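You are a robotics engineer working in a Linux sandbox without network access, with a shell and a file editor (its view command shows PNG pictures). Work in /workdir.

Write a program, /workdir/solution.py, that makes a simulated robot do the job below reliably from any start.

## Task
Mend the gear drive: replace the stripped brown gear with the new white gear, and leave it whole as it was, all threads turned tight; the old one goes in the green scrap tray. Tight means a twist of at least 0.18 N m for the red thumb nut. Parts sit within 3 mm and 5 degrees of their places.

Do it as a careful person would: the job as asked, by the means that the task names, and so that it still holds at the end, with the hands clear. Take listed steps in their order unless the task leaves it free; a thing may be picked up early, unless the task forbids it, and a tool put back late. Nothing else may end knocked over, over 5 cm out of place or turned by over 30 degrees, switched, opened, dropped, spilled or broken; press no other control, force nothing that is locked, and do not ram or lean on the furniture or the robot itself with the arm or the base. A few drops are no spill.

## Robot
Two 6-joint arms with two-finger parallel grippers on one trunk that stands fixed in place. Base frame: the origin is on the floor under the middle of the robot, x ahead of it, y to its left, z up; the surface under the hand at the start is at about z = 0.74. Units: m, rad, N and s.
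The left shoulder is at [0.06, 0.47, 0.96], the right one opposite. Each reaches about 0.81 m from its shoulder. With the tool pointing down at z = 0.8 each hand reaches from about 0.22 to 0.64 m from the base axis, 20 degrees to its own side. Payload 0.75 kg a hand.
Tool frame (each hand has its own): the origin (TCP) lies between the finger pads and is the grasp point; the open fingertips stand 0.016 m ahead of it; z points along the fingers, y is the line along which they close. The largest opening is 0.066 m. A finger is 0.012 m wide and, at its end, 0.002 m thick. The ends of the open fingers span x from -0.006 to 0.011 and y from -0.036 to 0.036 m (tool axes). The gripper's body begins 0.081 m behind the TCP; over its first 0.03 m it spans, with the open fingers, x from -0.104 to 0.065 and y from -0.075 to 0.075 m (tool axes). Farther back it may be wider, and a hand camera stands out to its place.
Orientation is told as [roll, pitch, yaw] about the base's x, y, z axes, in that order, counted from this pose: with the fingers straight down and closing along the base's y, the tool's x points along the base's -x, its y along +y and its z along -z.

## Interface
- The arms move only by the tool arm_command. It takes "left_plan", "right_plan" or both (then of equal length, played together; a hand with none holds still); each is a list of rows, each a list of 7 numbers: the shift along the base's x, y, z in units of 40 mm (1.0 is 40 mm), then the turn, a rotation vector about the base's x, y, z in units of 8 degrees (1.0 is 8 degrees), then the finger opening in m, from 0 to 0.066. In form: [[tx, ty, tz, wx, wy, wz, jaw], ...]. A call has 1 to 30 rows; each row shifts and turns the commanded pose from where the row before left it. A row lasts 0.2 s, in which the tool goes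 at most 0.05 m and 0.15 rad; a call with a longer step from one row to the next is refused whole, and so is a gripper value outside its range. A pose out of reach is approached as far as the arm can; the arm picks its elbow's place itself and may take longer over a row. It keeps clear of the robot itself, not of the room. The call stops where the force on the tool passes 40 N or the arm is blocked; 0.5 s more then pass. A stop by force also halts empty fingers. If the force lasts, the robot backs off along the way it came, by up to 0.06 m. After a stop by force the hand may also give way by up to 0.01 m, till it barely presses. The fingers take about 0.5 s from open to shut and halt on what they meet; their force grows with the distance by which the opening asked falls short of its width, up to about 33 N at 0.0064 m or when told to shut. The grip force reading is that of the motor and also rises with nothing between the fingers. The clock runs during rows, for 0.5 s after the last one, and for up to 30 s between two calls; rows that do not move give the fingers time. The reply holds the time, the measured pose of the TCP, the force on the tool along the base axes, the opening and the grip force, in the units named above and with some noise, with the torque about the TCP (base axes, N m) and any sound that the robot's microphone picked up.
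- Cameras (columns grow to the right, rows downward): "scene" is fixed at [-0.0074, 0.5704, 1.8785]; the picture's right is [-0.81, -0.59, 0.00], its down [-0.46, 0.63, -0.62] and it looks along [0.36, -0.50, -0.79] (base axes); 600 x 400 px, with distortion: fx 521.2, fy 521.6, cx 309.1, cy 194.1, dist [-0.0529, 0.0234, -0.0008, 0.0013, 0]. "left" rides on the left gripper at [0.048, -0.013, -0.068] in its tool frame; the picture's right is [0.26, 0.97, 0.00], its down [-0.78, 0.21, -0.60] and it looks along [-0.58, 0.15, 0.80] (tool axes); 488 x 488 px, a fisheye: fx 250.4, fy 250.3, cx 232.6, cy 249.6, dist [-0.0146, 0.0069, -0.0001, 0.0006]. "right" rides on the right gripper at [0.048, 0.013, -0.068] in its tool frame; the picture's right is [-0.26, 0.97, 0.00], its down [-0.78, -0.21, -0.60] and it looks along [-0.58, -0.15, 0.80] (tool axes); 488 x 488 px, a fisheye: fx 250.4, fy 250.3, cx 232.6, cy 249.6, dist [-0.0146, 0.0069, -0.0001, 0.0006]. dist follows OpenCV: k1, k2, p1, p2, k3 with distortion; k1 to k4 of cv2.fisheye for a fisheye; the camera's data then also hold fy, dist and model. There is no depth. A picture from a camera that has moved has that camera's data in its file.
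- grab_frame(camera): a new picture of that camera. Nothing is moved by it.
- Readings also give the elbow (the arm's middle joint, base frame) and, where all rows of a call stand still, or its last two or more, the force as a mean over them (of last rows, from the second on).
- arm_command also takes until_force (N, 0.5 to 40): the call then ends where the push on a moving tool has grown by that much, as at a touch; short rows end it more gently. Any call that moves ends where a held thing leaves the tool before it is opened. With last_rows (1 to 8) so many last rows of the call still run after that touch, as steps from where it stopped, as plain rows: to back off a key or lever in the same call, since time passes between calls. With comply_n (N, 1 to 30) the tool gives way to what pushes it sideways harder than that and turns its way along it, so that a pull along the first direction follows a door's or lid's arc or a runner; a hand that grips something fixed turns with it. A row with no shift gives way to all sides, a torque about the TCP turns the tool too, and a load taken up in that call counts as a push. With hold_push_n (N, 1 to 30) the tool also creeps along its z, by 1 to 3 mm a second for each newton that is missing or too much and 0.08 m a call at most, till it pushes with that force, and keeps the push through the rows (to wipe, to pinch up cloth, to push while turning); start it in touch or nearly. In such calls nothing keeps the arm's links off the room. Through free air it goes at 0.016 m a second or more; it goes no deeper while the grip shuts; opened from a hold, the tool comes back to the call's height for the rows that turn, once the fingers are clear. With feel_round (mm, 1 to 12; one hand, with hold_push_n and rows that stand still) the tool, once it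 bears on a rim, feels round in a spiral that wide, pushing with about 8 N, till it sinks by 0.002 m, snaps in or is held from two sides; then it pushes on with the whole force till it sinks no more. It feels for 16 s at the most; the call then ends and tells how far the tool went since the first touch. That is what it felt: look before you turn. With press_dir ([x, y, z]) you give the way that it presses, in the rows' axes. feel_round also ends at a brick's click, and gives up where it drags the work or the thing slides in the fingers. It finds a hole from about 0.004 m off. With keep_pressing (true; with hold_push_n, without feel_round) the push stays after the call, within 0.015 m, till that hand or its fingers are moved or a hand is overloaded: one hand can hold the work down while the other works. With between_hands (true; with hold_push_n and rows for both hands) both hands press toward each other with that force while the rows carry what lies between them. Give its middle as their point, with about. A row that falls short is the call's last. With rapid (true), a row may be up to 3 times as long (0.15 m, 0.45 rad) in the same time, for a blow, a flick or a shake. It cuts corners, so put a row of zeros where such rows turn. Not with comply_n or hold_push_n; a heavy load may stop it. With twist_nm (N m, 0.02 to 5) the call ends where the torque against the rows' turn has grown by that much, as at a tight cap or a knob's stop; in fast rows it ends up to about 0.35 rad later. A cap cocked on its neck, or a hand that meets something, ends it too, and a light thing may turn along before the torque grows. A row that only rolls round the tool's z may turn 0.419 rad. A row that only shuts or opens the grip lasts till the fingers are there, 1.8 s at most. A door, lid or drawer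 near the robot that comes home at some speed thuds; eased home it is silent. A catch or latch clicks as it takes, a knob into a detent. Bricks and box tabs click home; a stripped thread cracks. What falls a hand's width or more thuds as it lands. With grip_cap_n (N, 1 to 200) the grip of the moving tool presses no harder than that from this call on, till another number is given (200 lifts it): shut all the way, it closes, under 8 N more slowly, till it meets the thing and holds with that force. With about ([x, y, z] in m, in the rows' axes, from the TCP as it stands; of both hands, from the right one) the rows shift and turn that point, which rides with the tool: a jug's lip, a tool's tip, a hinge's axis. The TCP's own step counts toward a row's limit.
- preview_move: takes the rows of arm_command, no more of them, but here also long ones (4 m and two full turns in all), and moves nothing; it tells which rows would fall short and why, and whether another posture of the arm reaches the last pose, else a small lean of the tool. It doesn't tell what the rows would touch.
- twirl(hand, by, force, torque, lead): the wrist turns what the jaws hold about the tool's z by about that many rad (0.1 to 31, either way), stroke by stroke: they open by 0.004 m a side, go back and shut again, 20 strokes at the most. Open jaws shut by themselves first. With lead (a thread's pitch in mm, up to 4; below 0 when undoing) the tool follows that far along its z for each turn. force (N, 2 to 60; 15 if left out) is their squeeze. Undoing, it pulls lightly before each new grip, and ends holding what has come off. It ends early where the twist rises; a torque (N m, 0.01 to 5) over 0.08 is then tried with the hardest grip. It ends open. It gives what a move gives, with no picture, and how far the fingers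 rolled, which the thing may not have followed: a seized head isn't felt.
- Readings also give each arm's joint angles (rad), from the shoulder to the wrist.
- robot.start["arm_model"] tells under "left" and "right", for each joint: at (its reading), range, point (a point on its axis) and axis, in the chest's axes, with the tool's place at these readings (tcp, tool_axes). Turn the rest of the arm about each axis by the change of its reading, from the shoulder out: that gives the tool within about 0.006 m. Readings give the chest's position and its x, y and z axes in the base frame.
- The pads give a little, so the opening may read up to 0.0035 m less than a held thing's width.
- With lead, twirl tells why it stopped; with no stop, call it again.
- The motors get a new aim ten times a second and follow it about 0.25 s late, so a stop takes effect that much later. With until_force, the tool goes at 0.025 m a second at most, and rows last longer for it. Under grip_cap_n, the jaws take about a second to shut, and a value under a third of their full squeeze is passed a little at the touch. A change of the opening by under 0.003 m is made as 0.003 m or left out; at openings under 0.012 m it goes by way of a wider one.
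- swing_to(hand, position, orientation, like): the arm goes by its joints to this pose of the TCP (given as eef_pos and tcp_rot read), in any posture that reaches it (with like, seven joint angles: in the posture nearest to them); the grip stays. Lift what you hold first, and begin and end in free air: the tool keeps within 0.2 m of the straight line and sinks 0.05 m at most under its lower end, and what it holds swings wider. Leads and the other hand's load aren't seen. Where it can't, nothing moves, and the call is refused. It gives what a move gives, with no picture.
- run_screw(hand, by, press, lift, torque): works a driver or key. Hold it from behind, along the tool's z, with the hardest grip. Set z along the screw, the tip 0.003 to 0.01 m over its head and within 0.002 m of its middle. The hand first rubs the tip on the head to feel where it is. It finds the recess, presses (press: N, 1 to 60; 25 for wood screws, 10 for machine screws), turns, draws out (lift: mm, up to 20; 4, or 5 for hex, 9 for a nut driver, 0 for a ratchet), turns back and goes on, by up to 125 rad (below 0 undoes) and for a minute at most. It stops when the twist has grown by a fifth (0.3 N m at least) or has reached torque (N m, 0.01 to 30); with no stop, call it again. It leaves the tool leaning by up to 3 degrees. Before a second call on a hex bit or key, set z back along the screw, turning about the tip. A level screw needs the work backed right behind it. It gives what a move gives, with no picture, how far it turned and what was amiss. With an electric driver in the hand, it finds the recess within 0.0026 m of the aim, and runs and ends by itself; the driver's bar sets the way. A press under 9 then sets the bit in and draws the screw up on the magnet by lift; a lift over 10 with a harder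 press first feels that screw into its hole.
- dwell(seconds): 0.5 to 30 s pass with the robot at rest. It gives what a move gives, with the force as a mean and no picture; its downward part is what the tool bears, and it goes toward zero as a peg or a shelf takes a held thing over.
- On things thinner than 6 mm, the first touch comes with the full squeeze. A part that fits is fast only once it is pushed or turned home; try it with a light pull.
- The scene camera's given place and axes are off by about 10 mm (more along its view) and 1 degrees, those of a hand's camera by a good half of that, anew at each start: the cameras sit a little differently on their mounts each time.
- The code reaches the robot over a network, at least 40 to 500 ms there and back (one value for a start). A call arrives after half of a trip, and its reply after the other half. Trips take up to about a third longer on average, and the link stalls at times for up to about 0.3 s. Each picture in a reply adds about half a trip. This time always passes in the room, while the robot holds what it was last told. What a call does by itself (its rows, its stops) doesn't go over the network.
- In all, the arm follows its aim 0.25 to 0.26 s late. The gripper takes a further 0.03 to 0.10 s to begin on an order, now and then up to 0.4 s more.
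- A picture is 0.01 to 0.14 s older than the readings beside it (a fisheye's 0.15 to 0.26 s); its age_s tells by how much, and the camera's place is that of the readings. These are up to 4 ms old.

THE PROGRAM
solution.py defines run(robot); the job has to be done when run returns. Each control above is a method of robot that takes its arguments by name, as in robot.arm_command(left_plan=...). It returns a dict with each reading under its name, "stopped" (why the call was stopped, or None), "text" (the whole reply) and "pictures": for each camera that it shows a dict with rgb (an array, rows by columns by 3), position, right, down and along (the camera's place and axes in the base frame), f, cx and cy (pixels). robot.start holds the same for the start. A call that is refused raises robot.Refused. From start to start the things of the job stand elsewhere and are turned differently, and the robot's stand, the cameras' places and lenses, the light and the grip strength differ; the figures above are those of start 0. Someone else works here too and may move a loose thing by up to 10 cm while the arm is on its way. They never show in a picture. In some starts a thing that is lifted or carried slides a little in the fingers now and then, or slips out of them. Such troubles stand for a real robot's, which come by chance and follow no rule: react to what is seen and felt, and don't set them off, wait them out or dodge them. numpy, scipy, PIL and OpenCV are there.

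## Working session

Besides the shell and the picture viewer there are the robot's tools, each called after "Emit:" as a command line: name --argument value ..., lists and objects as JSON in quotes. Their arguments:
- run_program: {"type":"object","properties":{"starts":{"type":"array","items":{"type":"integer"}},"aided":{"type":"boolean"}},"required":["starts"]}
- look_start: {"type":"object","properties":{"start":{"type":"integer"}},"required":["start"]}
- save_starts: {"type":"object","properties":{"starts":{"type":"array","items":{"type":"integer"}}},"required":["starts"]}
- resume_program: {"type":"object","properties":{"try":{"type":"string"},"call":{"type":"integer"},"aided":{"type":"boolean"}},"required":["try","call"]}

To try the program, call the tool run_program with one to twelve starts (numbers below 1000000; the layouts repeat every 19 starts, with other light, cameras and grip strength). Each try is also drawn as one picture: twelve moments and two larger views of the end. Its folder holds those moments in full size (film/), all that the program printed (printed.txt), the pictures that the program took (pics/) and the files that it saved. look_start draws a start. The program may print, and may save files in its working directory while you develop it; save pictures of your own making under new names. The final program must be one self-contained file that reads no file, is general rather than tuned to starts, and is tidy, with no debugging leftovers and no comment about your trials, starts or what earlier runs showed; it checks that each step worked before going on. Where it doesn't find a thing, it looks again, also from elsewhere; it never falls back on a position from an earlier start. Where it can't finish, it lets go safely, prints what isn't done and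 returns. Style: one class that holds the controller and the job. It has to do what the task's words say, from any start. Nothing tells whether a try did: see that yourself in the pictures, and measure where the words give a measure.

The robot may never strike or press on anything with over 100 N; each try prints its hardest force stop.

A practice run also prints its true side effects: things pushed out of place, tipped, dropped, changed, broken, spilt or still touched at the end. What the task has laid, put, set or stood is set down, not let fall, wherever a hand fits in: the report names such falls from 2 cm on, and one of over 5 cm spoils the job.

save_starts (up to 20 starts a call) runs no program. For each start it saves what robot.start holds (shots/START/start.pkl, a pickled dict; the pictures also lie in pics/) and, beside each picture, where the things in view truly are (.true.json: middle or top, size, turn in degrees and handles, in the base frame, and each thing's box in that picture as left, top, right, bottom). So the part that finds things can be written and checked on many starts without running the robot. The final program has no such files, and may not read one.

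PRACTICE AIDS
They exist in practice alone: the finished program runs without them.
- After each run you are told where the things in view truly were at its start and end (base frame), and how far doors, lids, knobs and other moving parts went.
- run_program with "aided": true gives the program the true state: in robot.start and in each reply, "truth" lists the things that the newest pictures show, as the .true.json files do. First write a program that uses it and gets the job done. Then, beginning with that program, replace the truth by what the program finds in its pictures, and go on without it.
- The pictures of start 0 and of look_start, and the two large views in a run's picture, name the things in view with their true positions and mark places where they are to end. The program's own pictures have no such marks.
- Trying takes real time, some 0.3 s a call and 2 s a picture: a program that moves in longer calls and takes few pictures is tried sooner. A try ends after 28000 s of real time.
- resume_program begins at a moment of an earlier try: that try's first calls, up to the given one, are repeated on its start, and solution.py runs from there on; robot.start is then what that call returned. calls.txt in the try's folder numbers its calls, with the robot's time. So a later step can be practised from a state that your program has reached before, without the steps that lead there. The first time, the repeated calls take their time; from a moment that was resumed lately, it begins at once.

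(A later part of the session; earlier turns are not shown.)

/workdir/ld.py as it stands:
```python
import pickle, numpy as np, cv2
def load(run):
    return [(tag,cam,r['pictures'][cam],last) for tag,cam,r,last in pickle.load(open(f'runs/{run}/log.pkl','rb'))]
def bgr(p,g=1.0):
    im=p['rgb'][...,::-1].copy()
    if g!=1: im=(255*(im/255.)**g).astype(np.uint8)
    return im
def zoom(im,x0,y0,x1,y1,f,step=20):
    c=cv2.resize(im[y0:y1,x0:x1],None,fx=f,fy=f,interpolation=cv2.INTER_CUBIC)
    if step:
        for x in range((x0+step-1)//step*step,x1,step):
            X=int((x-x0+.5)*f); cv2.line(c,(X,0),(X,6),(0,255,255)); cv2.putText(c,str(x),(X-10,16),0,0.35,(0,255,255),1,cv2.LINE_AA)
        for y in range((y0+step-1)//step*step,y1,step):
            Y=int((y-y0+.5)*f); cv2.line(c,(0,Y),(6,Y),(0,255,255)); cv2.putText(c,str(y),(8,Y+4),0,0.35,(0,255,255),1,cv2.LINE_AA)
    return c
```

```bash
cd /workdir && sed -n 850,1220p core.py
```

```text
            spin = motion[3:].T
            return np.vstack([motion[:3] + np.cross(spin, thing[:3, 3] - origin).T, spin.T])

        slope[:, first + 6:first + 12] = -carried(np.kron(np.eye(2), tool[:3, :3]), camera[:3, 3])
        if what == "drive":
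            slope[:, first:first + 6] = -carried(jacobian, tool[:3, 3])
            slope[[0, 1, 2, 5], [24, 25, 26, 27]] = 1
        return inverse(camera) @ thing, np.kron(np.eye(2), thing[:3, :3].T) @ slope

    def add_sighting(self, view, what, pose, matrix, vector):
        """Adds a fitted pose to the evidence, and solves for all unknowns again."""
        soften = np.linalg.inv(np.eye(6) + matrix @ VIEW_NOISE)
        self.sightings.append((view["hand"], view["joints"], what, pose, soften @ matrix, soften @ vector))
        for _ in range(1 if view["hand"] in self.calibrated else 3):
            total, pull = self.prior_weight.copy(), self.prior_weight @ (self.prior - self.state)
            for hand, joints, kind, seen, weight, lean in self.sightings:
                expected, slope = self.predict(hand, joints, kind)
                total += slope.T @ weight @ slope
                pull += slope.T @ (lean - weight @ twist_of(inverse(seen) @ expected))
            self.covariance = np.linalg.inv(total)
            self.state = self.state + self.covariance @ pull

    def fit_drive(self, view, pose, doubt, starts):
        edges = np.vstack([EDGES["base"]] + [EDGES[part] + [*SEATS[part], 0, 0, 0, 0] for part in ("bridge", "nut")
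                                             if part in self.seated and (part != "nut" or self.nut_rise == 0)])
        things, self.what = self.in_camera(view), "drive"

        def edges_at(place):
            shift = place @ inverse(things["base"])
            shown = self.visible(view, apply(place, edges[:, :3]), {
                name: other if name == self.held else shift @ other for name, other in things.items()})
            return edges[shown & (shown.sum() >= 40)]

        return self.fit_shown(view, pose, doubt, edges_at, starts) or (pose, 0.0, None, None)

    def sight_drive(self, view):
        """Fits the drive in a view and, where that holds, learns from it."""
        pose, slope = self.predict(view["hand"], view["joints"], "drive")
        doubt = slope @ self.covariance @ slope.T + 4 * VIEW_NOISE
        found, share, *equations = self.fit_drive(view, pose, doubt, 6)
        if share > 0.55:
            self.add_sighting(view, "drive", found, *equations)
        return share > 0.55

    def drive_guesses(self, view):
        """Poses of the drive that would put its red nut on a blue bar of the bridge's size."""
        level = TABLE_Z + BASE_HEIGHT
        reds, blues = self.colours(view)["nut"], self.colours(view)["bridge"]
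        count, labels = cv2.connectedComponents(cv2.dilate((reds | blues).astype(np.uint8), np.ones((3, 3))))
        guesses = []
        for label in range(1, count):
            red, blue = (np.argwhere(mask & (labels == label))[:, ::-1] for mask in (reds, blues))
            if len(red) < 25 or len(blue) < len(red):
                continue
            nut = self.on_level(view, red, level + 0.055)[:, :2]
            bar = self.on_level(view, blue, level + 0.04)[:, :2]
            spreads, axes = np.linalg.eigh(np.cov(bar.T))
            if 0.003 < nut.std(0).mean() < 0.012 and 0.015 < np.sqrt(spreads[1]) < 0.06:
                for along in (axes[:, 1], -axes[:, 1]):
                    guesses.append(upright(*(nut.mean(0) + SHAFT_Y * along), level, np.arctan2(-along[0], along[1])))
        return guesses

    def in_work_area(self, point):
        return point[0] > 0.15 and length(point[:2] - self.arm[self.nearest_hand(point)]["shoulder"][:2]) < 0.8

    def lock_on_drive(self, hand, near):
        """Finds the drive from above with a hand that is not calibrated yet."""
        view = self.look_at(hand, np.r_[near[:2], TABLE_Z + BASE_HEIGHT], 0.17, roll=-self.bearing(hand, near) / 2)
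        to_camera, fits = inverse(self.camera(view)), []
        for guess in self.drive_guesses(view):
            if length(guess[:2, 3] - near[:2]) > 0.15:
                continue
            doubt = doubt_of(guess, [0.003, 0.003, 0.01, 0.05, 0.05, 0.06], guess[:3, 3] + [0, 0, 0.055])
            fits.append((*self.fit_drive(view, to_camera @ guess, doubt, 12), guess))
        found, share, matrix, vector, guess = max(fits, key=lambda fit: fit[1], default=[0] * 5)
        if share < 0.6:
            return False
        if not self.calibrated:
            self.prior[[24, 25, 27]] = self.state[[24, 25, 27]] = *guess[:2, 3], np.arctan2(guess[1, 0], guess[0, 0])
        self.add_sighting(view, "drive", found, matrix, vector)
        return True

    def survey(self, hand, places):
        """Calibrates a hand by looking at the drive from all round, and maps the table meanwhile."""
        if not any(self.attempt(self.lock_on_drive, hand, place) for place in places):
            raise Unfinished("the gear drive was not found")
        views = []
        for stance in SURVEY_STANCES:
            view = self.attempt(self.look_at, hand, self.drive()[:3, 3], *stance)
            if view and self.sight_drive(view):
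                views.append(view)
            if len(views) == 5:
                break
        if len(views) < 3:
            raise Unfinished(f"the {hand} hand could not be calibrated on the drive")
        self.calibrated.add(hand)
        for view in views:
            self.map_table(view)

    def sweep(self, near):
        """Places spread over the work area, the nearest first."""
        places = [np.array([x, y, TABLE_Z]) for x in (0.33, 0.53) for y in (-0.3, -0.1, 0.1, 0.3)]
        return [np.r_[near[:2], TABLE_Z]] + sorted(places, key=lambda place: length(place[:2] - near[:2]))

    def prepare(self):
        """Calibrates both hands, and makes sure of the tray and the new gear before anything is taken apart."""
        places = self.sweep(WORK_MIDDLE)
        for hand in HANDS:
            others = (self.attempt(self.look_at, hand, place, 0.2) for place in places)
            views = chain([self.view_of(hand, self.robot.start["pictures"][hand])], others)
            if not any(view and self.calibrate_mount(view) for view in views):
                raise Unfinished(f"the {hand} camera does not show its fingers")
        for hand in HANDS:
            self.survey(hand, places)
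            places = [self.drive()[:3, 3] + [0, aside, 0] for aside in (0, 0.04, -0.04)]
        for part in ("tray", "white"):
            self.search(part)

    # ------------------------------------------------------------ finding loose things
    def candidates(self, view, part):
        """Places on the table where the view shows a patch of the part's colour and about its size."""
        count, labels, stats, middles = cv2.connectedComponentsWithStats(self.part_mask(view, part))
        eye, found = self.camera(view)[:3, 3], []
        usual = {"bridge": 0.004, "tray": 0.01}.get(part, 2.2 * RADII[part] ** 2)
        ground = self.colours(view)["table"] | self.taken(view, SOLIDS)
        for label in range(1, count):
            place, area = self.on_level(view, middles[label], self.table() + 0.02), stats[label, cv2.CC_STAT_AREA]
            size = area * (length(place - eye) / view["f"]) ** 2 / usual
            if area > 40 and 0.25 < size < 2.5 and self.in_work_area(place):
                near = ndimage.distance_transform_edt(labels != label)
                if np.mean(ground[(near > 3) & (near < 9)]) > 0.6:
                    found.append((place, abs(np.log(size))))
        return found

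    def close_up(self, view, part, place):
        """A small pinhole picture round a place: its camera, the part's patch in it and each pixel's weight."""
        eye = self.camera(view)[:3, 3]
        along = (place - eye) / length(place - eye)
        camera = frame(eye, Rotation.align_vectors([along], [[0, 0, 1]])[0].as_matrix())
        focus = 32 * length(place - eye) / (RADII[part] + 0.025)
        grid = np.dstack([*np.meshgrid(*[np.arange(64) - 31.5] * 2), np.full((64, 64), focus)])
        pixels = self.project(view, grid @ camera[:3, :3].T @ self.camera(view)[:3, :3])
        patch = sample(self.part_mask(view, part) * np.float32(1), pixels) > 0.5
        labels = ndimage.label(ndimage.binary_dilation(patch))[0]
        nearby = np.hypot(grid[..., 0], grid[..., 1]) < 32 * RADII[part] / (RADII[part] + 0.025)
        sizes = np.bincount(labels[nearby & patch], minlength=1)
        patch &= (sizes > 0.1 * sizes.max())[np.minimum(labels, len(sizes) - 1)] & (labels < len(sizes))
        hidden = sample(self.taken(view, set(SOLIDS) - {part}) * np.float32(1), pixels)
        weight = np.where(patch, 1, (1 - 0.7 * hidden) * (1 - sample(self.blind(view) * np.float32(1), pixels)))
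        return inverse(camera), focus, patch, weight

    @staticmethod
    def overlap(part, pose, close_ups):
        """How well the part's silhouette in this pose covers its patches: intersection over union."""
        total = 0
        for to_camera, focus, patch, weight in close_ups:
            drawn, seen = np.zeros((64, 64), np.uint8), to_camera @ pose
            for body in SOLIDS[part]:
                points = apply(seen, body.corners)
                fill_hull(drawn, points[:, :2] / np.maximum(points[:, 2:], 0.01) * focus + 31.5)
            both = np.count_nonzero(drawn & patch)
            total += both / (np.vdot(weight, drawn) + np.count_nonzero(patch) - both + 10)
        return total / len(close_ups)

    @staticmethod
    def triangulate(close_ups, place):
        """The point nearest to the rays through the middles of the patches."""
        total, pull = 0.01 * np.eye(3), 0.01 * place
        for to_camera, focus, patch, _ in close_ups:
            if patch.any():
                camera = inverse(to_camera)
                ray = camera[:3, :3] @ np.r_[np.argwhere(patch).mean(0)[::-1] - 31.5, focus]
                across = np.eye(3) - np.outer(ray, ray) / (ray @ ray)
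                total, pull = total + across, pull + across @ camera[:3, 3]
        return np.linalg.solve(total, pull)

    def likely_poses(self, part, close_ups, place):
        """The poses, of all ways that the part can lie, whose silhouettes fit best."""
        steps = np.arange(0, 2 * np.pi, np.pi / 12)
        if part in DRUMS:
            angles = [(yaw, 0, tilt) for tilt in steps[:13] for yaw in steps[::1 if np.sin(tilt) > 0.1 else 24]]
        else:
            angles = list(product(steps[:12], *([[0], [0]] if part == "tray" else [(0, 0.4, -0.4), steps[::2]])))
        poses = [frame(place, rotation) @ frame(-MIDDLES[part])
                 for rotation in Rotation.from_euler("ZXY", angles).as_matrix()]
        poses.sort(key=lambda pose: -self.overlap(part, pose, close_ups))
        chosen = []
        for pose in poses:
            if len(chosen) < 7 and all(pose[:3, 2] @ other[:3, 2] < 0.9 for other in chosen):
                chosen.append(pose)
        random, spread = np.random.default_rng(0), np.array([0.004] * 3 + [0.2 * (part != "tray")] * 2 + [0.2])
        for pose in chosen:
            best, middle = self.overlap(part, pose, close_ups), pose @ frame(MIDDLES[part])
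            for scale in np.geomspace(1, 0.08, 250):
                trial = moved(middle, scale * spread * random.normal(size=6) * (random.random(6) < 0.5))
                score = self.overlap(part, trial @ frame(-MIDDLES[part]), close_ups)
                if score > best:
                    best, middle = score, trial
            yield middle @ frame(-MIDDLES[part])

    def fit_views(self, views, part, pose, spread):
        """Fits a part to one view after the other. Gives its pose and the mean share."""
        doubt, shares = doubt_of(pose, spread, apply(pose, MIDDLES[part])), []
        for view in views:
            camera = self.camera(view)
            found, share, information = self.fit_part(view, part, inverse(camera) @ pose, doubt + VIEW_NOISE, 4)
            pose, doubt = camera @ found, np.linalg.inv(np.linalg.inv(doubt) + information)
            shares.append(share)
        return pose, np.mean(shares)

    def stood_up(self, pose, height):
        """The pose made level, with its foot at that height."""
        axis = np.cross(pose[:3, 2], (0, 0, 1))
        return frame((*pose[:2, 3], height), turn(axis / (length(axis) + 1e-12) * tilt_of(pose)) @ pose[:3, :3])

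    def recognise(self, views, part, place):
        """The part's pose from close views of a place, or None if it isn't there."""
        for _ in range(2):
            close_ups = [self.close_up(view, part, place) for view in views]
            place = self.triangulate(close_ups, place)
        heights, results = self.heights(part), []
        poses = list(self.likely_poses(part, close_ups, place))
        enough = max(0.45, max(self.overlap(part, pose, close_ups) for pose in poses) - 0.12)
        for pose in poses:
            if self.overlap(part, pose, close_ups) < enough:
                continue
            starts = [] if part == "tray" else [(pose, ANYHOW)]
            if tilt_of(pose) < 0.35 and abs(pose[2, 3] - self.table()) < 0.012:
                starts.append((self.stood_up(pose, self.table()), RESTING))
            for start, spread in starts:
                found, share = self.fit_views(views, part, start, spread)
                overlap = self.overlap(part, found, close_ups)
                afloat = max(0, self.clearance(heights, found, CLOUDS[part]) - 0.002)
                sunk = max(0, self.table() - 0.002 - apply(found, CLOUDS[part])[:, 2].min())
                merit = overlap + share - 20 * (afloat + sunk) + 0.05 * (spread is RESTING) + 0.01 * found[2, 2]
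                self.tell(part, found, overlap, share, merit)
                results.append((merit, found))
        merit, pose = max(results, key=lambda result: result[0], default=(0, None))
        return pose if merit > 1.2 else None

    def tell(self, *a):
        pass

    def note_found(self, part, pose):
        """Notes that a part was found on its seat or lying loose."""
        if part in SEATS and tilt_of(pose) < 0.15:
            offset = pose[:3, 3] - apply(self.drive(), SEATS[part])
            if length(offset[:2]) < 0.0035 and abs(offset[2]) < (0.011 if part == "nut" else 0.005):
                self.seated.add(part)
                if part == "nut":
                    self.nut_rise = float(np.clip(offset[2], 0, THREAD_TURNS * PITCH))
                return
        self.loose[part] = pose
        footprint = np.zeros(MAP_SHAPE, bool)
        footprint[self.cells(apply(pose, CLOUDS[part]))] = True
        self.covered &= ndimage.distance_transform_edt(~footprint) * CELL > 0.015

    def study(self, part, place):
        """Looks at a place from two sides, and notes the part if it lies there."""
        hand, distance = self.nearest_hand(place), 0.06 + 1.2 * RADII[part]
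        views = [self.look_at(hand, place, distance, -side * 0.7, 0.1, side * 0.3) for side in (1, -1)]
        pose = self.recognise(views, part, place)
        if pose is not None:
            self.note_found(part, pose)
            for view in views:
                self.map_table(view)
        return pose is not None

    def search(self, part):
        """Looks for a part, first where it was last seen and then all over the work area."""
        self.forget(part)
        near, tried = self.last_seen.get(part, self.drive()[:3, 3]), []
        for target in self.sweep(near):
            view = self.attempt(self.look_at, self.nearest_hand(target), target, 0.22)
            found = self.candidates(view, part) if view else []
            for place, _ in sorted(found, key=lambda one: length(one[0] - near) + 0.1 * one[1])[:3]:
                if sum(length(place - other) < 0.03 for other in tried) < 2:
                    tried.append(place)
                    if self.attempt(self.study, part, place):
                        return
        raise Unfinished(f"the {NAMES[part]} was not found")

    def confirm(self, view, part):
        """Checks that a part is where it is thought to be, and refines its pose if it is loose."""
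        pose = self.things()[part]
        spread = ON_SHAFT if part in self.seated else RESTING if tilt_of(pose) < 0.03 else ANYHOW
        found, share = self.fit_views([view], part, pose, spread)
        overlap = self.overlap(part, found, [self.close_up(view, part, apply(found, MIDDLES[part]))])
        self.tell(part, found, overlap, share, None)
        there = share > 0.35 and share + overlap > 1.15
        if part in self.seated:
            there &= length(found[:3, 3] - pose[:3, 3]) < 0.004
        else:
            self.loose[part] = found
        if not there:
            self.forget(part)
            raise Mishap(f"the {NAMES[part]} is not where it was expected")

    def check_grip(self, view):
        """Finds how the part sits in the fingers, if it has slid or swung there."""
        part, point, mount, tool = self.held, self.pinch.point, self.mount(self.hand), self.tool(view)
        pivot, results = frame(apply(self.grip, point)), []
        close_ups = [self.close_up(view, part, apply(tool @ self.grip, MIDDLES[part]))]
        for swing in (0, 0.2, -0.2, 0.4, -0.4, 0.6, -0.6, 0.8, -0.8):
            start = pivot @ nudge(np.array([0, 0, 0, 0, swing, 0])) @ inverse(pivot) @ self.grip
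            doubt = doubt_of(start, IN_HAND + [0.002 * (swing != 0), 0, 0, 0, 0, 0], pivot[:3, 3])
            found, share, _ = self.fit_part(view, part, inverse(mount) @ start, doubt, 6)
            if swing == 0 or length(difference(mount @ found, self.grip)[3:]) > 0.15:
                merit = share + self.overlap(part, tool @ mount @ found, close_ups) + 0.08 * (swing == 0)
                results.append((merit, mount @ found))
        merit, found = max(results, key=lambda result: result[0])
        slid, swung = length(apply(found, point) - pivot[:3, 3]), length(difference(found, self.grip)[3:])
        self.tell_grip(results, slid, swung)
        if merit > 1.0 and (slid > 0.002 or swung > 0.06):
            self.grip = found

    # ------------------------------------------------------------ planning
    def grasps(self, part, pose):
        """All ways to take a part, as (cost, pinch, tool pose)."""
        for pinch in PINCHES[part]:
            angles = np.arange(24) * np.pi / 12 if pinch.axis is None else (np.array([0, 2]) + pinch.axis) * np.pi / 2
            for angle in angles:
                closing = pose[:3, :2] @ [np.cos(angle), np.sin(angle)]
                if abs(closing[2]) > (0.72 if pinch.axis is not None else 0.2):
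                    continue
                down = closing * closing[2] - [0, 0, 1]
                down /= length(down)
                for lean in LEANS:
                    rotation = np.c_[np.cross(closing, down), closing, down] @ turn((0, -lean, 0))
                    tool = frame(apply(pose, pinch.point), rotation) @ frame((-PAD_X, 0, -pinch.depth))
                    yield 1.5 * abs(lean) + 2 * abs(closing[2]) + 0.3 * (pinch is not PINCHES[part][0]), pinch, tool

    def free_spots(self, part):
        """Bare places on the table with their costs, the best first, and a map of the room round each cell."""
        free = self.bare & ~ndimage.binary_opening(self.covered, np.ones((3, 3)))
        free = ndimage.binary_closing(free, np.ones((3, 3))) & (self.heights(part) < self.table() + 0.001)
        room = ndimage.distance_transform_edt(free) * CELL
        seat = self.seat(part)[:3, 3]
        need = 0.02 + min(np.ptp(CLOUDS[part], axis=0)[:2]) / 2
        index = np.argwhere(room > need)
        places = MAP_CORNER + CELL * index
        reach = np.linalg.norm(places - self.arm[self.nearest_hand(seat)]["shoulder"][:2], axis=1)
        costs = (3 * np.linalg.norm(places - seat[:2], axis=1) + 10 * np.maximum(0, reach - 0.55)
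                 - 8 * np.minimum(room[tuple(index.T)] - need, 0.015) + 0.12)
        spots = []
        while len(places) and len(spots) < 30:
            best = costs.argmin()
            spots.append((costs[best], places[best]))
            apart = np.linalg.norm(places - places[best], axis=1) > 0.022
            places, costs = places[apart], costs[apart]
        return spots, room

    def site(self, part, where):
        """What placing a part needs to know: costs and places of its foot, the room round them, and the heights."""
        heights, room = self.heights(part), None
        if where == "table":
            spots, room = self.free_spots(part)
            spots = [(cost, np.r_[place, self.table()]) for cost, place in spots]
        elif where == "tray":
            spots = [(15 * np.hypot(x, y), apply(self.loose["tray"], (x, y, TRAY_FLOOR)))
                     for x, y in product((0, 0.007, -0.007), (0, 0.01, -0.01))]
        else:
            spots = [(0, self.seat(part)[:3, 3])]
        return sorted(spots, key=lambda spot: spot[0]), room, heights

    def placing(self, hand, part, pinch, grip, where, site, budget=np.inf):
        """The best tool pose for putting down a part that is held thus, as (cost, pose); the pose may be None."""
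        spots, room, heights = site
        gripper, load = self.gripper_cloud(hand, opening_for(pinch)), CLOUDS[part]
        level = inverse(grip)[:3, :3]
        needed = np.arctan2(-grip[0, 2], -grip[2, 2])
```

```bash
cd /workdir && sed -n 1220,1550p core.py; cat dev.py full.py off.py
```

```text
        needed = np.arctan2(-grip[0, 2], -grip[2, 2])
        yaws = np.arange(24) * np.pi / 12
        if where == "seat":
            if pinch is not PINCHES[part][0] or abs(needed) > 0.8:
                return budget, None
            leans, yaws = [needed], self.state[27] + (yaws if part in DRUMS else yaws[::12])
        else:
            leans = [lean for lean in (needed, *LEANS) if abs(lean) < 0.8]
        best = budget, None
        for lean in sorted(leans, key=lambda lean: abs(lean - needed)):
            held = frame(rotation=level @ turn((0, needed - lean, 0))) @ grip
            cloud = apply(held, load)
            middle = apply(held, MIDDLES[part])
            held = frame((-middle[0], -middle[1], -cloud[:, 2].min())) @ held
            tool = held @ inverse(grip)
            if apply(tool, gripper)[:, 2].min() < 0.0015 and where != "seat":
                continue
            base = 4 * abs(lean - needed) + abs(lean) + 10 * (np.ptp(cloud[:, 2]) > 0.1)
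            for (cost, place), yaw in product(spots, yaws):
                if base + cost >= best[0]:
                    break
                shift = upright(*place, yaw)
                pose = shift @ tool
                if self.stretch(hand, pose) > REACH or self.clearance(heights, pose, gripper) < 0.001:
                    continue
                if where != "seat" and self.clearance(heights, shift @ held, load) < -0.003:
                    continue
                if room is not None and room[self.cells(apply(shift @ held, load))].min() < 0.018:
                    continue
                top = raised(pose, max(0, 0.003 - self.clearance(heights, shift @ held, load)))
                if base + cost + max(0, self.stretch(hand, top) - 0.565) * 30 < best[0]:
                    total = base + cost + self.strain(hand, top)
                    best = (total, pose) if total < best[0] else best
        return best

    def plan(self, part, where):
        """The best hand, pinch and tool pose for taking a part so that it can be put there; None if there is none."""
        pose, site, heights = self.things()[part], self.site(part, where), self.heights(part)
        lift = max(0, 0.003 - self.clearance(site[2], pose, CLOUDS[part]))
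        options = []
        for (cost, pinch, tool), hand in product(list(self.grasps(part, pose)), HANDS):
            stretch = self.stretch(hand, raised(tool, lift))
            if stretch < REACH:
                options.append((cost + 0.2 * (hand != self.hand), max(0, stretch - 0.565) * 30, hand, pinch, tool))
        best, placings = (np.inf, None), {}
        for cost, least, hand, pinch, tool in sorted(options, key=lambda option: option[0] + option[1]):
            grip = inverse(tool) @ pose
            key = hand, pinch.point, pinch.axis is None or grip[1, pinch.axis] > 0, *grip[[0, 2], 2].round(1)
            if cost + least + placings.get(key, 0) >= best[0]:
                continue
            gripper = self.gripper_cloud(hand, opening_for(pinch))
            if self.clearance(heights, tool, gripper) < 0.001 or any(
                    inside(part, apply(inverse(pose) @ raised(tool, height), gripper), 0.0005)
                    for height in (0, 0.005, 0.01, 0.02, 0.03)):
                continue
            cost += self.strain(hand, raised(tool, lift))
            if cost < best[0]:
                if key not in placings:
                    placings[key] = self.placing(hand, part, pinch, grip, where, site, best[0] - cost + 0.5)[0]
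                if cost + placings[key] < best[0]:
                    best = cost + placings[key], (hand, pinch, tool)
        return best[1]

    # ------------------------------------------------------------ handling
    def lift_clear(self):
        """Draws the hand, and what it holds, straight up off the shafts."""
        if self.move(self.within_reach(self.hand, self.clear_of(self.tool(), 0.008)), stride=0.006):
            raise Mishap("the hand is held down")

    def pick(self, part, hand, pinch, tool):
        self.use(hand)
        grip = inverse(tool) @ self.things()[part]
        self.set_jaw(opening_for(pinch))
        self.travel(self.clear_of(raised(tool, 0.045), 0.012))
        view = self.look()
        if part in self.seated:
            self.sight_drive(view)
        self.confirm(view, part)
        tool = self.things()[part] @ inverse(grip)
        self.descend(tool, (0.03, 0.018))
        if part not in self.seated:
            self.confirm(self.look(), part)
            tool = self.things()[part] @ inverse(grip)
        if not self.descend(tool, (0.009, 0.004, 0), until_force=20) and self.tool()[2, 3] > tool[2, 3] + 0.004:
            self.forget(part)
            raise Mishap(f"the fingers met something over the {NAMES[part]}")
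        self.settle(tool, near=0.0015)
        grip = inverse(self.tool()) @ self.things()[part]
        grip[1, 3] -= apply(grip, pinch.point)[1]
        self.forget(part)
        if abs(self.set_jaw(0) - pinch.width) > 0.003:
            raise Mishap(f"the fingers missed the {NAMES[part]}")
        self.held, self.pinch, self.grip = part, pinch, grip
        self.lift_clear()

    def let_go(self):
        self.held = None
        self.set_jaw(opening_for(self.pinch))
        self.move(self.within_reach(self.hand, raised(self.tool(), 0.045)), stride=0.01)

    def aim(self, where):
        tool = self.placing(self.hand, self.held, self.pinch, self.grip, where, self.site(self.held, where))[1]
        if tool is None:
            raise Mishap(f"the {NAMES[self.held]} can't be put on the {where} as it is held")
        return tool

    def put(self, where):
        """Carries the held part to a bare spot, the tray or its seat, lowers it till it bears and lets go."""
        part = self.held
        if part == "nut" and where == "seat":
            self.nut_rise = THREAD_TURNS * PITCH
        tool = self.aim(where)
        for _ in range(3):
            self.travel(self.clear_of(tool, 0.02))
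            view, before = self.look(), tool
            self.check_grip(view)
            if where == "tray":
                self.confirm(view, "tray")
            tool = self.aim(where)
            if length(difference(tool, before)[:3]) < 0.008 and length(difference(tool, before)[3:]) < 0.2:
                break
        hover = self.within_reach(self.hand, self.clear_of(tool, 0.003))
        self.descend(hover, (0.011, 0.005, 0) if where == "seat" else (0.008, 0))
        self.settle(hover, near=0.001 if where == "seat" else 0.003)
        for force in (12, 18):
            self.move(raised(tool, -0.003), stride=0.004, until_force=force)
            if self.tool()[2, 3] < tool[2, 3] + (0.0015 if force < 15 else 0.005):
                break
        else:
            if where == "table":
                self.bare[self.cells(apply(tool @ self.grip, CLOUDS[part]))] = False
            self.lift_clear()
            raise Mishap(f"the {NAMES[part]} did not go all the way down")
        pose = self.tool() @ self.grip
        self.last_seen[part] = pose[:3, 3]
        self.let_go()
        if where == "seat":
            self.seated.add(part)
        elif tilt_of(pose) < 0.6:
            self.loose[part] = self.stood_up(pose, self.table() + TRAY_FLOOR * (where == "tray"))
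        else:
            return
        self.confirm(self.look(), part)

    def arrived(self, part, where):
        if where == "seat":
            return part in self.seated and (part != "nut" or self.nut_twist >= TIGHT)
        if part not in self.loose:
            return False
        pose = self.loose[part]
        if where == "table":
            return tilt_of(pose) < 0.03 and pose[2, 3] < self.table() + 0.005
        cloud = apply(inverse(self.loose["tray"]) @ pose, CLOUDS[part])
        return (np.abs(cloud[:, :2]).max(0) < [0.05, 0.055]).all() and cloud[:, 2].min() < TRAY_FLOOR + 0.006

    def take(self, part, where):
        """Picks a part up for its place or, if it must be stood up or gripped anew first, for the table."""
        ready = where != "seat" or tilt_of(self.things()[part]) < 0.03
        for goal in dict.fromkeys((where if ready else "table", "table")):
            plan = self.plan(part, goal)
            if plan:
                self.pick(part, *plan)
                return goal
        self.forget(part)
        raise Mishap(f"the fingers can't get at the {NAMES[part]}")

    def bring(self, part, where):
        """Does whatever is next for a part till it is seen to be where it belongs."""
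        goal, misses = where, 0
        for _ in range(MOST_MOVES):
            if self.held:
                misses += 1
                self.attempt(self.put, "table" if misses > 2 or goal == "tray" and goal not in self.loose else goal)
                continue
            for needed in (part, "tray")[:1 + (where == "tray")]:
                if needed not in self.things():
                    self.search(needed)
            if self.arrived(part, where):
                return
            goal, misses = where, 0
            if part == "nut" and part in self.seated:
                self.attempt(self.screw_down if where == "seat" else self.unscrew)
            else:
                goal = self.attempt(self.take, part, where) or "table"
        raise Unfinished(f"the {NAMES[part]} would not go where it belongs")

    def attempt(self, step, *arguments):
        """Gives what a step gives. After a mishap it tells of it, backs off and gives None."""
        try:
            return step(*arguments)
        except Mishap as trouble:
            print(f"Mishap: {trouble}.")
        try:
            if not self.held and self.jaw[self.hand] == 0:
                self.set_jaw(opening_for(self.pinch))
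            self.move(self.within_reach(self.hand, self.clear_of(raised(self.tool(), 0.01), 0.01)), stride=0.008)
        except Mishap as trouble:
            print(f"Mishap: {trouble}.")
        return None

    # ------------------------------------------------------------ the thumb nut
    def on_nut(self, yaw, rise):
        pinch = PINCHES["nut"][0]
        middle = apply(self.drive(), np.add(SEATS["nut"], pinch.point)) + [0, 0, rise]
        return frame(middle, pointing(yaw)) @ frame((-PAD_X, 0, -pinch.depth))

    def reach_nut(self):
        """Brings the nearer hand's open fingers round the nut. Gives the yaw in the middle of its wrist's range."""
        self.use(self.nearest_hand(self.seat("nut")[:3, 3]))
        self.pinch, middle = PINCHES["nut"][0], self.bearing(self.hand, self.seat("nut")[:3, 3])
        if self.posture(self.hand, self.on_nut(middle, 0)) is None:
            raise Unfinished("the red thumb nut is out of reach")
        self.set_jaw(opening_for(self.pinch))
        self.travel(self.on_nut(middle, self.nut_rise + 0.035))
        view = self.look()
        self.sight_drive(view)
        self.confirm(view, "nut")
        if not self.descend(self.on_nut(middle, self.nut_rise), (0.02, 0.008, 0)):
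            raise Mishap("the fingers met something over the red thumb nut")
        joints = self.read_joints(self.hand)
        return middle - joints[5] * self.forward(self.hand, joints)[1][5, 5], middle

    def roll(self, start, end, rises, step, **options):
        count = int(abs(end - start) / step) + 1
        path = [self.on_nut(start + share * (end - start), rises[0] + share * (rises[1] - rises[0]))
                for share in np.arange(1, count + 1) / count]
        return self.follow(path, rest=1, rapid=True, **options)

    def grip_nut(self, now, yaw):
        """Opens, rolls from one yaw to the other and grips the nut there."""
        self.set_jaw(opening_for(self.pinch))
        self.roll(now, yaw, [self.nut_rise] * 2, 0.4)
        self.settle(self.on_nut(yaw, self.nut_rise), near=0.0012)
        if abs(self.set_jaw(0) - self.pinch.width) > 0.003:
            raise Mishap("the fingers missed the red thumb nut")

    def nut_is_free(self):
        """Pulls lightly on the gripped nut. If it comes up, it is in hand."""
        tool, pull = self.tool(), np.array([0, 0, 0.007, 0, 0, 0])
        self.play([pull], 1)
        if self.tool()[2, 3] < tool[2, 3] + 0.003:
            self.play([-pull])
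            return False
        self.forget("nut")
        self.held, self.grip = "nut", inverse(tool) @ frame(apply(tool, (PAD_X, 0, self.pinch.depth))) @ frame(
            np.negative(self.pinch.point))
        self.lift_clear()
        return True

    def unscrew(self):
        middle, yaw = self.reach_nut()
        thread, lead = THREAD_TURNS * PITCH, PITCH * ROLL_LIMIT / np.pi
        for _ in range(2 * THREAD_TURNS + 4):
            self.grip_nut(yaw, middle - ROLL_LIMIT)
            yaw, rises = middle + ROLL_LIMIT, (self.nut_rise, min(self.nut_rise + lead, thread))
            if self.roll(middle - ROLL_LIMIT, yaw, rises, 0.3):
                raise Mishap("the red thumb nut would not turn")
            self.nut_rise = rises[1]
            if self.nut_rise >= thread and self.nut_is_free():
                return
        raise Unfinished("the red thumb nut would not come off")

    def twist(self):
        return self.reply[self.hand + "_moment"][2]

    def screw_down(self):
        """Runs the nut down its thread till it is snug, and tightens it."""
        middle, yaw = self.reach_nut()
        lead, drags = PITCH * ROLL_LIMIT / np.pi, []
        for stroke in range(2 * THREAD_TURNS):
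            self.grip_nut(yaw, middle + ROLL_LIMIT)
            press = 0.001 * (stroke == 0)
            rises = self.nut_rise - press, max(self.nut_rise - lead, 0) - press
            snug = self.roll(middle + ROLL_LIMIT, middle - ROLL_LIMIT, rises, 0.3, twist_nm=0.16)
            yaw = middle + (self.tool_yaw() - middle + np.pi) % (2 * np.pi) - np.pi
            self.nut_rise = max(0, self.nut_rise - PITCH * (middle + ROLL_LIMIT - yaw) / (2 * np.pi))
            if not snug:
                drags.append(self.twist())
            elif self.nut_rise < 2 * PITCH:
                self.nut_rise = 0.0
                self.tighten(yaw, max(yaw, middle - 1.5), np.median(drags or [WRIST_DRAG]))
                return
            if stroke == 1 and self.nut_is_free():
                raise Mishap("the red thumb nut did not take on its thread")
        self.forget("nut")
        raise Mishap("the red thumb nut does not get snug")

    def tighten(self, now, yaw, drag):
        """Grips the snug nut anew and turns it by little steps till it bears well over the twist that is asked."""
        self.grip_nut(now, yaw)
        borne = 0.0
        for _ in range(12):
            self.play([np.array([0, 0, 0, 0, 0, -0.06])], 3)
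            borne = max(borne, self.twist() - drag)
            if borne > 1.6 * TIGHT:
                break
        self.let_go()
        self.confirm(self.look(), "nut")
        self.nut_twist = borne if borne > 1.2 * TIGHT else 0.0

    def tool_yaw(self):
        return np.arctan2(-self.tool()[0, 1], self.tool()[1, 1])

    # ------------------------------------------------------------ the job
    def leave(self):
        """Sets down whatever is still in hand, and takes both hands clear."""
        for _ in range(3):
            if self.held:
                self.attempt(self.put, "table")
        if self.held:
            self.attempt(lambda: self.move(raised(self.tool(), self.table() - self.tool()[2, 3]), until_force=15))
            self.attempt(self.let_go)
        for hand in sorted(HANDS, key=lambda other: other != self.hand):
            self.attempt(self.withdraw, hand)

    def mend(self):
        steps = list(STEPS)
        try:
            self.prepare()
            while steps:
                self.bring(*steps[0])
                del steps[0]
                if len(steps) == 1:
                    self.forget("tray")
                    self.forget("brown")
            print(f"The drive is mended and the old gear is in the tray. The nut bore about {self.nut_twist:.2f} N m.")
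        except Unfinished as reason:
            print(f"Giving up: {reason}.")
            for part, where in dict(steps).items():
                print(f"Not done: the {NAMES[part]} is not known to be {PLACES[where]}.")
        self.leave()
import pickle, os, sys, time, copy, traceback
np.set_printoptions(precision=4, suppress=True, linewidth=170)
import builtins
_LOG = []
def print(*a, **k):
    if globals().get('OFFLINE'): return builtins.print(*a, **k)
    t = ' '.join(map(str, a))
    with open('log.txt', 'a') as f: f.write(t + '\n')
    if not t.startswith((' ', 'MARK', '==')): builtins.print(t)
K = np.array([1e3, 1e3, 1e3, 57.3, 57.3, 57.3])
class Dev(GearMender):
    draw = True
    def note(self, what, view, pose, edges, share, before=None):
        if getattr(self, 'quiet', False): return
        self.count = getattr(self, 'count', 0) + 1
        d = '' if before is None else (twist_of(inverse(before) @ pose) * K).round(1)
        print(f'    fit {self.count} v{view.get("n")} {what} n={len(edges)} share={share:.2f} {d}')
        if self.draw:
            im = cv2.resize(view['rgb'][..., ::-1], None, fx=2, fy=2, interpolation=cv2.INTER_CUBIC)
            for u in self.project(view, apply(pose, edges[:, :3])):
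                cv2.circle(im, (int((2 * u[0] + .5) * 8), int((2 * u[1] + .5) * 8)), 8, (0, 255, 0), -1, cv2.LINE_AA, 3)
            os.makedirs('fits', exist_ok=True); cv2.imwrite(f'fits/{self.count:03d}_{what}.jpg', im)
    def tell(self, part, pose, overlap, share, merit):
        print(f'   = {part} mid {apply(pose, MIDDLES[part]).round(4)} tilt {np.degrees(tilt_of(pose)):.0f} iou {overlap:.2f} share {share:.2f}', '' if merit is None else f'merit {merit:.2f}', self.true(part))
    def true(self, part):
        for t in self.reply.get('truth', []):
            if NAMES[part].split()[0] in t['name'] and NAMES[part].split()[-1] in t['name'] and 'centre' in t and 'blue tray' not in t['name']: return f"T {t['centre']} {t['yaw']} {t['tilt']}"
        return ''
    def snap(self):
        r = self.robot.grab_frame(camera=self.hand)
        if 'truth' in r: self.reply = dict(self.reply, truth=r['truth'])
        v = self.view_of(self.hand, r['pictures'][self.hand])
        self.views = getattr(self, 'views', []); v['n'] = len(self.views)
        self.views.append(({k: x for k, x in v.items() if k != 'image'}, self.snapshot(False)))
        return v
    def snapshot(self, full=True):
        keys = [k for k in self.__dict__ if k not in ('robot', 'views', 'reply', 'moves') and (full or k != 'sightings')]
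        d = copy.deepcopy({k: self.__dict__[k] for k in keys})
        d['reply'] = {k: x for k, x in self.reply.items() if k not in ('pictures', 'text')}
        d['pinch'] = None if self.pinch is None else tuple(self.pinch)
        d['bare'] = np.packbits(self.bare); d['covered'] = np.packbits(self.covered)
        return d
    def mark(self, name):
        pickle.dump(self.snapshot(), open(f'mark_{name}.pkl', 'wb')); print('MARK', name, 't', self.reply['time_s'])
    def dump(self):
        pickle.dump(getattr(self, 'views', []), open('views.pkl', 'wb')); pickle.dump(getattr(self, 'moves', []), open('moves.pkl', 'wb'))
    @classmethod
    def restore(cls, robot, path):
        s = cls.__new__(cls); s.__dict__.update(pickle.load(open(path, 'rb')) if isinstance(path, str) else path); s.robot = robot
        if robot is not None: s.reply = robot.start
        s.__dict__.setdefault('nut_twist', 0.0)
        if s.pinch is not None: s.pinch = next((p for ps in PINCHES.values() for p in ps if p.point == s.pinch[0]), Pinch(*s.pinch))
        s.bare, s.covered = (np.unpackbits(a).reshape(MAP_SHAPE).astype(bool) for a in (s.bare, s.covered))
        return s
    def show(self, tag='', goal=None):
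        r = self.reply; T = self.tool(); h = self.hand
        e = '' if goal is None else 'err ' + str((difference(goal, T) * K).round(1))
        print('  ', tag, 't', r['time_s'], h, (apply(inverse(self.drive()), T[:3, 3]) * 1e3).round(1), e, 'F', r[h + '_force'], 'Mz', r[h + '_moment'][2], 'g', r[h + '_grip_width'], r[h + '_finger_force'], self.true('nut') if 'nut' in self.seated and self.pinch is PINCHES['nut'][0] else '')
    def said(self):
        known = ('time_s', 'left_', 'right_', 'chest', 'left joints', 'right joints')
        print('   said:', [l for l in self.reply['text'].split('\n') if not l.startswith(known)])
    def call(self, control, **arguments):
        try: return super().call(control, **arguments)
        finally:
            s = self.reply.get('stopped')
            if s: print('   STOP t', self.reply['time_s'], s[:110])
    def set_jaw(self, opening):
        before = self.jaw[self.hand]; w = super().set_jaw(opening)
        if before != opening and (opening == 0 or before == 0): self.show('shut' if opening == 0 else 'open')
        return w
    def plan(self, part, where):
        t = time.process_time(); p = super().plan(part, where)
        print(f'  plan {part}->{where} {time.process_time()-t:.1f}s', p and (p[0], p[1].point, 'z', p[2][:3, 2].round(2), 'y', p[2][:3, 1].round(2), round(self.stretch(p[0], p[2]), 3)))
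        return p
    def aim(self, where):
        t = super().aim(where); P = t @ self.grip
        print(f'  aim {where}', P[:3, 3].round(4), 'tilt %.0f' % np.degrees(tilt_of(P)), 'z', t[:3, 2].round(2), 'grip', (apply(self.grip, self.pinch.point) * 1e3).round(1), 'pitch %.1f' % np.degrees(np.arctan2(-self.grip[0, 2], -self.grip[2, 2])))
        return t
    def bring(self, part, where):
        print('==', part, where); self.mark(f'{part}_{where}'); super().bring(part, where)
    def nut_is_free(self):
        self.show('before pull'); r = super().nut_is_free(); self.show(f'after pull {r}'); return r
    def play(self, steps, rest=0, **o):
        r = super().play(steps, rest, **o)
        if len(steps) == 1 and not o and self.jaw[self.hand] == 0 and not self.held: self.show('  play ' + str((steps[0] * K).round(1)))
        return r
    def roll(self, *a, **o):
        r = super().roll(*a, **o)
        if self.jaw[self.hand] == 0: self.show(f'rolled yaw {self.tool_yaw():.2f}')
        return r
    def tell_grip(self, results, slid, swung):
        print('   grip merits', np.round([r[0] for r in results], 2), 'slid %.1f swung %.1f' % (slid * 1e3, swung * 57.3))
    def check_grip(self, view):
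        self.quiet = True; super().check_grip(view); self.quiet = False
        P = inverse(self.mount(self.hand)) @ self.grip; E = self.outline(self.held, P)
        self.note('held', view, P, E[self.visible(view, apply(P, E[:, :3]), self.in_camera(view))], 0)
    def follow(self, path, rest=2, **o):
        h = self.hand; q0 = self.read_joints(h); lag0 = self.lag[h].copy(); q = q0; Q = []
        for p in path: q = self.solve(h, p, q + self.offsets(h))[0] - self.offsets(h); Q.append(q)
        n = len(getattr(self, 'sent', [])); r = super().follow(path, rest, **o)
        self.moves = getattr(self, 'moves', []); self.moves.append(dict(h=h, q0=q0, lag0=lag0, Q=np.array(Q), q1=self.read_joints(h), stop=r, o=o, t=self.reply['time_s'], held=self.held, jaw=self.jaw[h], F=self.reply[h + '_force']))
        return r
    def settle(self, goal, near, tries=3):
        e0 = difference(goal, self.tool()); t0 = self.reply['time_s']; super().settle(goal, near, tries)
        print('     settle', (e0 * K).round(1), '->', (difference(goal, self.tool()) * K).round(1)[:3], '%.1fs' % (self.reply['time_s'] - t0))
    def unscrew(self):
        self.mark('unscrew'); return super().unscrew()
    def screw_down(self):
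        self.mark('screw'); return super().screw_down()
def guarded(m, job):
    try: job()
    except Exception: print(traceback.format_exc()[-700:])
    finally: m.dump(); m.mark('end')
def run(robot):
    m = Dev(robot); guarded(m, m.mend)
"""offline helpers"""
import pickle, numpy as np, cv2, os
OFFLINE=True
exec(open('/workdir/core.py').read()); exec(open('/workdir/dev.py').read())
from plot import grid
from ld import bgr, zoom
Dev.draw=False
def load(run):
    out=[]
    for i,(v,s) in enumerate(pickle.load(open(f'/workdir/runs/{run}/views.pkl','rb'))):
        v=dict(v); v['image']=cv2.GaussianBlur(v['rgb'].astype(np.float32),(0,0),0.6); v['n']=i
        if 'bare' not in s:   # old format
            z=np.packbits(np.zeros(MAP_SHAPE,bool)); s.update(bare=z,covered=z,pinch=None,held=None,grip=None,hand=v['hand'],nut_rise=0.0,last_seen={},calibrated={v['hand']},resting=set())
            for a in s['arm'].values(): a.update(shoulder=a['points'][1],wrist=apply(inverse(a['tool']),a['points'][4]))
        m=Dev.restore(None,s); m.sightings=[]
        out.append((m,v))
    return out
def overlay(m,v,pose,edges,box,f=4,g=0.7,col=(0,255,0)):
    im=zoom(bgr(v,g),*box,f,step=0)
    for u in m.project(v,apply(pose,edges[:,:3])):
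        cv2.circle(im,(int(((u[0]-box[0]+.5)*f-.5)*8),int(((u[1]-box[1]+.5)*f-.5)*8)),8,col,-1,cv2.LINE_AA,3)
    return im
def shown(m,v,part,P):
    E=m.outline(part,P); return E[m.visible(v,apply(P,E[:,:3]),{**m.in_camera(v),part:P})]
def around(m,v,p,r):
    u=m.project(v,np.asarray(p)[None])[0].round().astype(int); u=np.clip(u,r,487-r); return [u[0]-r,u[1]-r,u[0]+r,u[1]+r]
PAL={'table':(120,170,200),'nut':(0,0,255),'bridge':(255,0,0),'tray':(0,200,0),'brown':(0,110,255),'black':(120,0,120),'white':(255,255,255)}
def classes(m,v):
    im=np.zeros_like(v['rgb']); im[m.blind(v)]=40
    for k,c in PAL.items(): im[m.colours(v)[k]]=c
    return im
class Fake:
    def __init__(s,start): s.start=start
```

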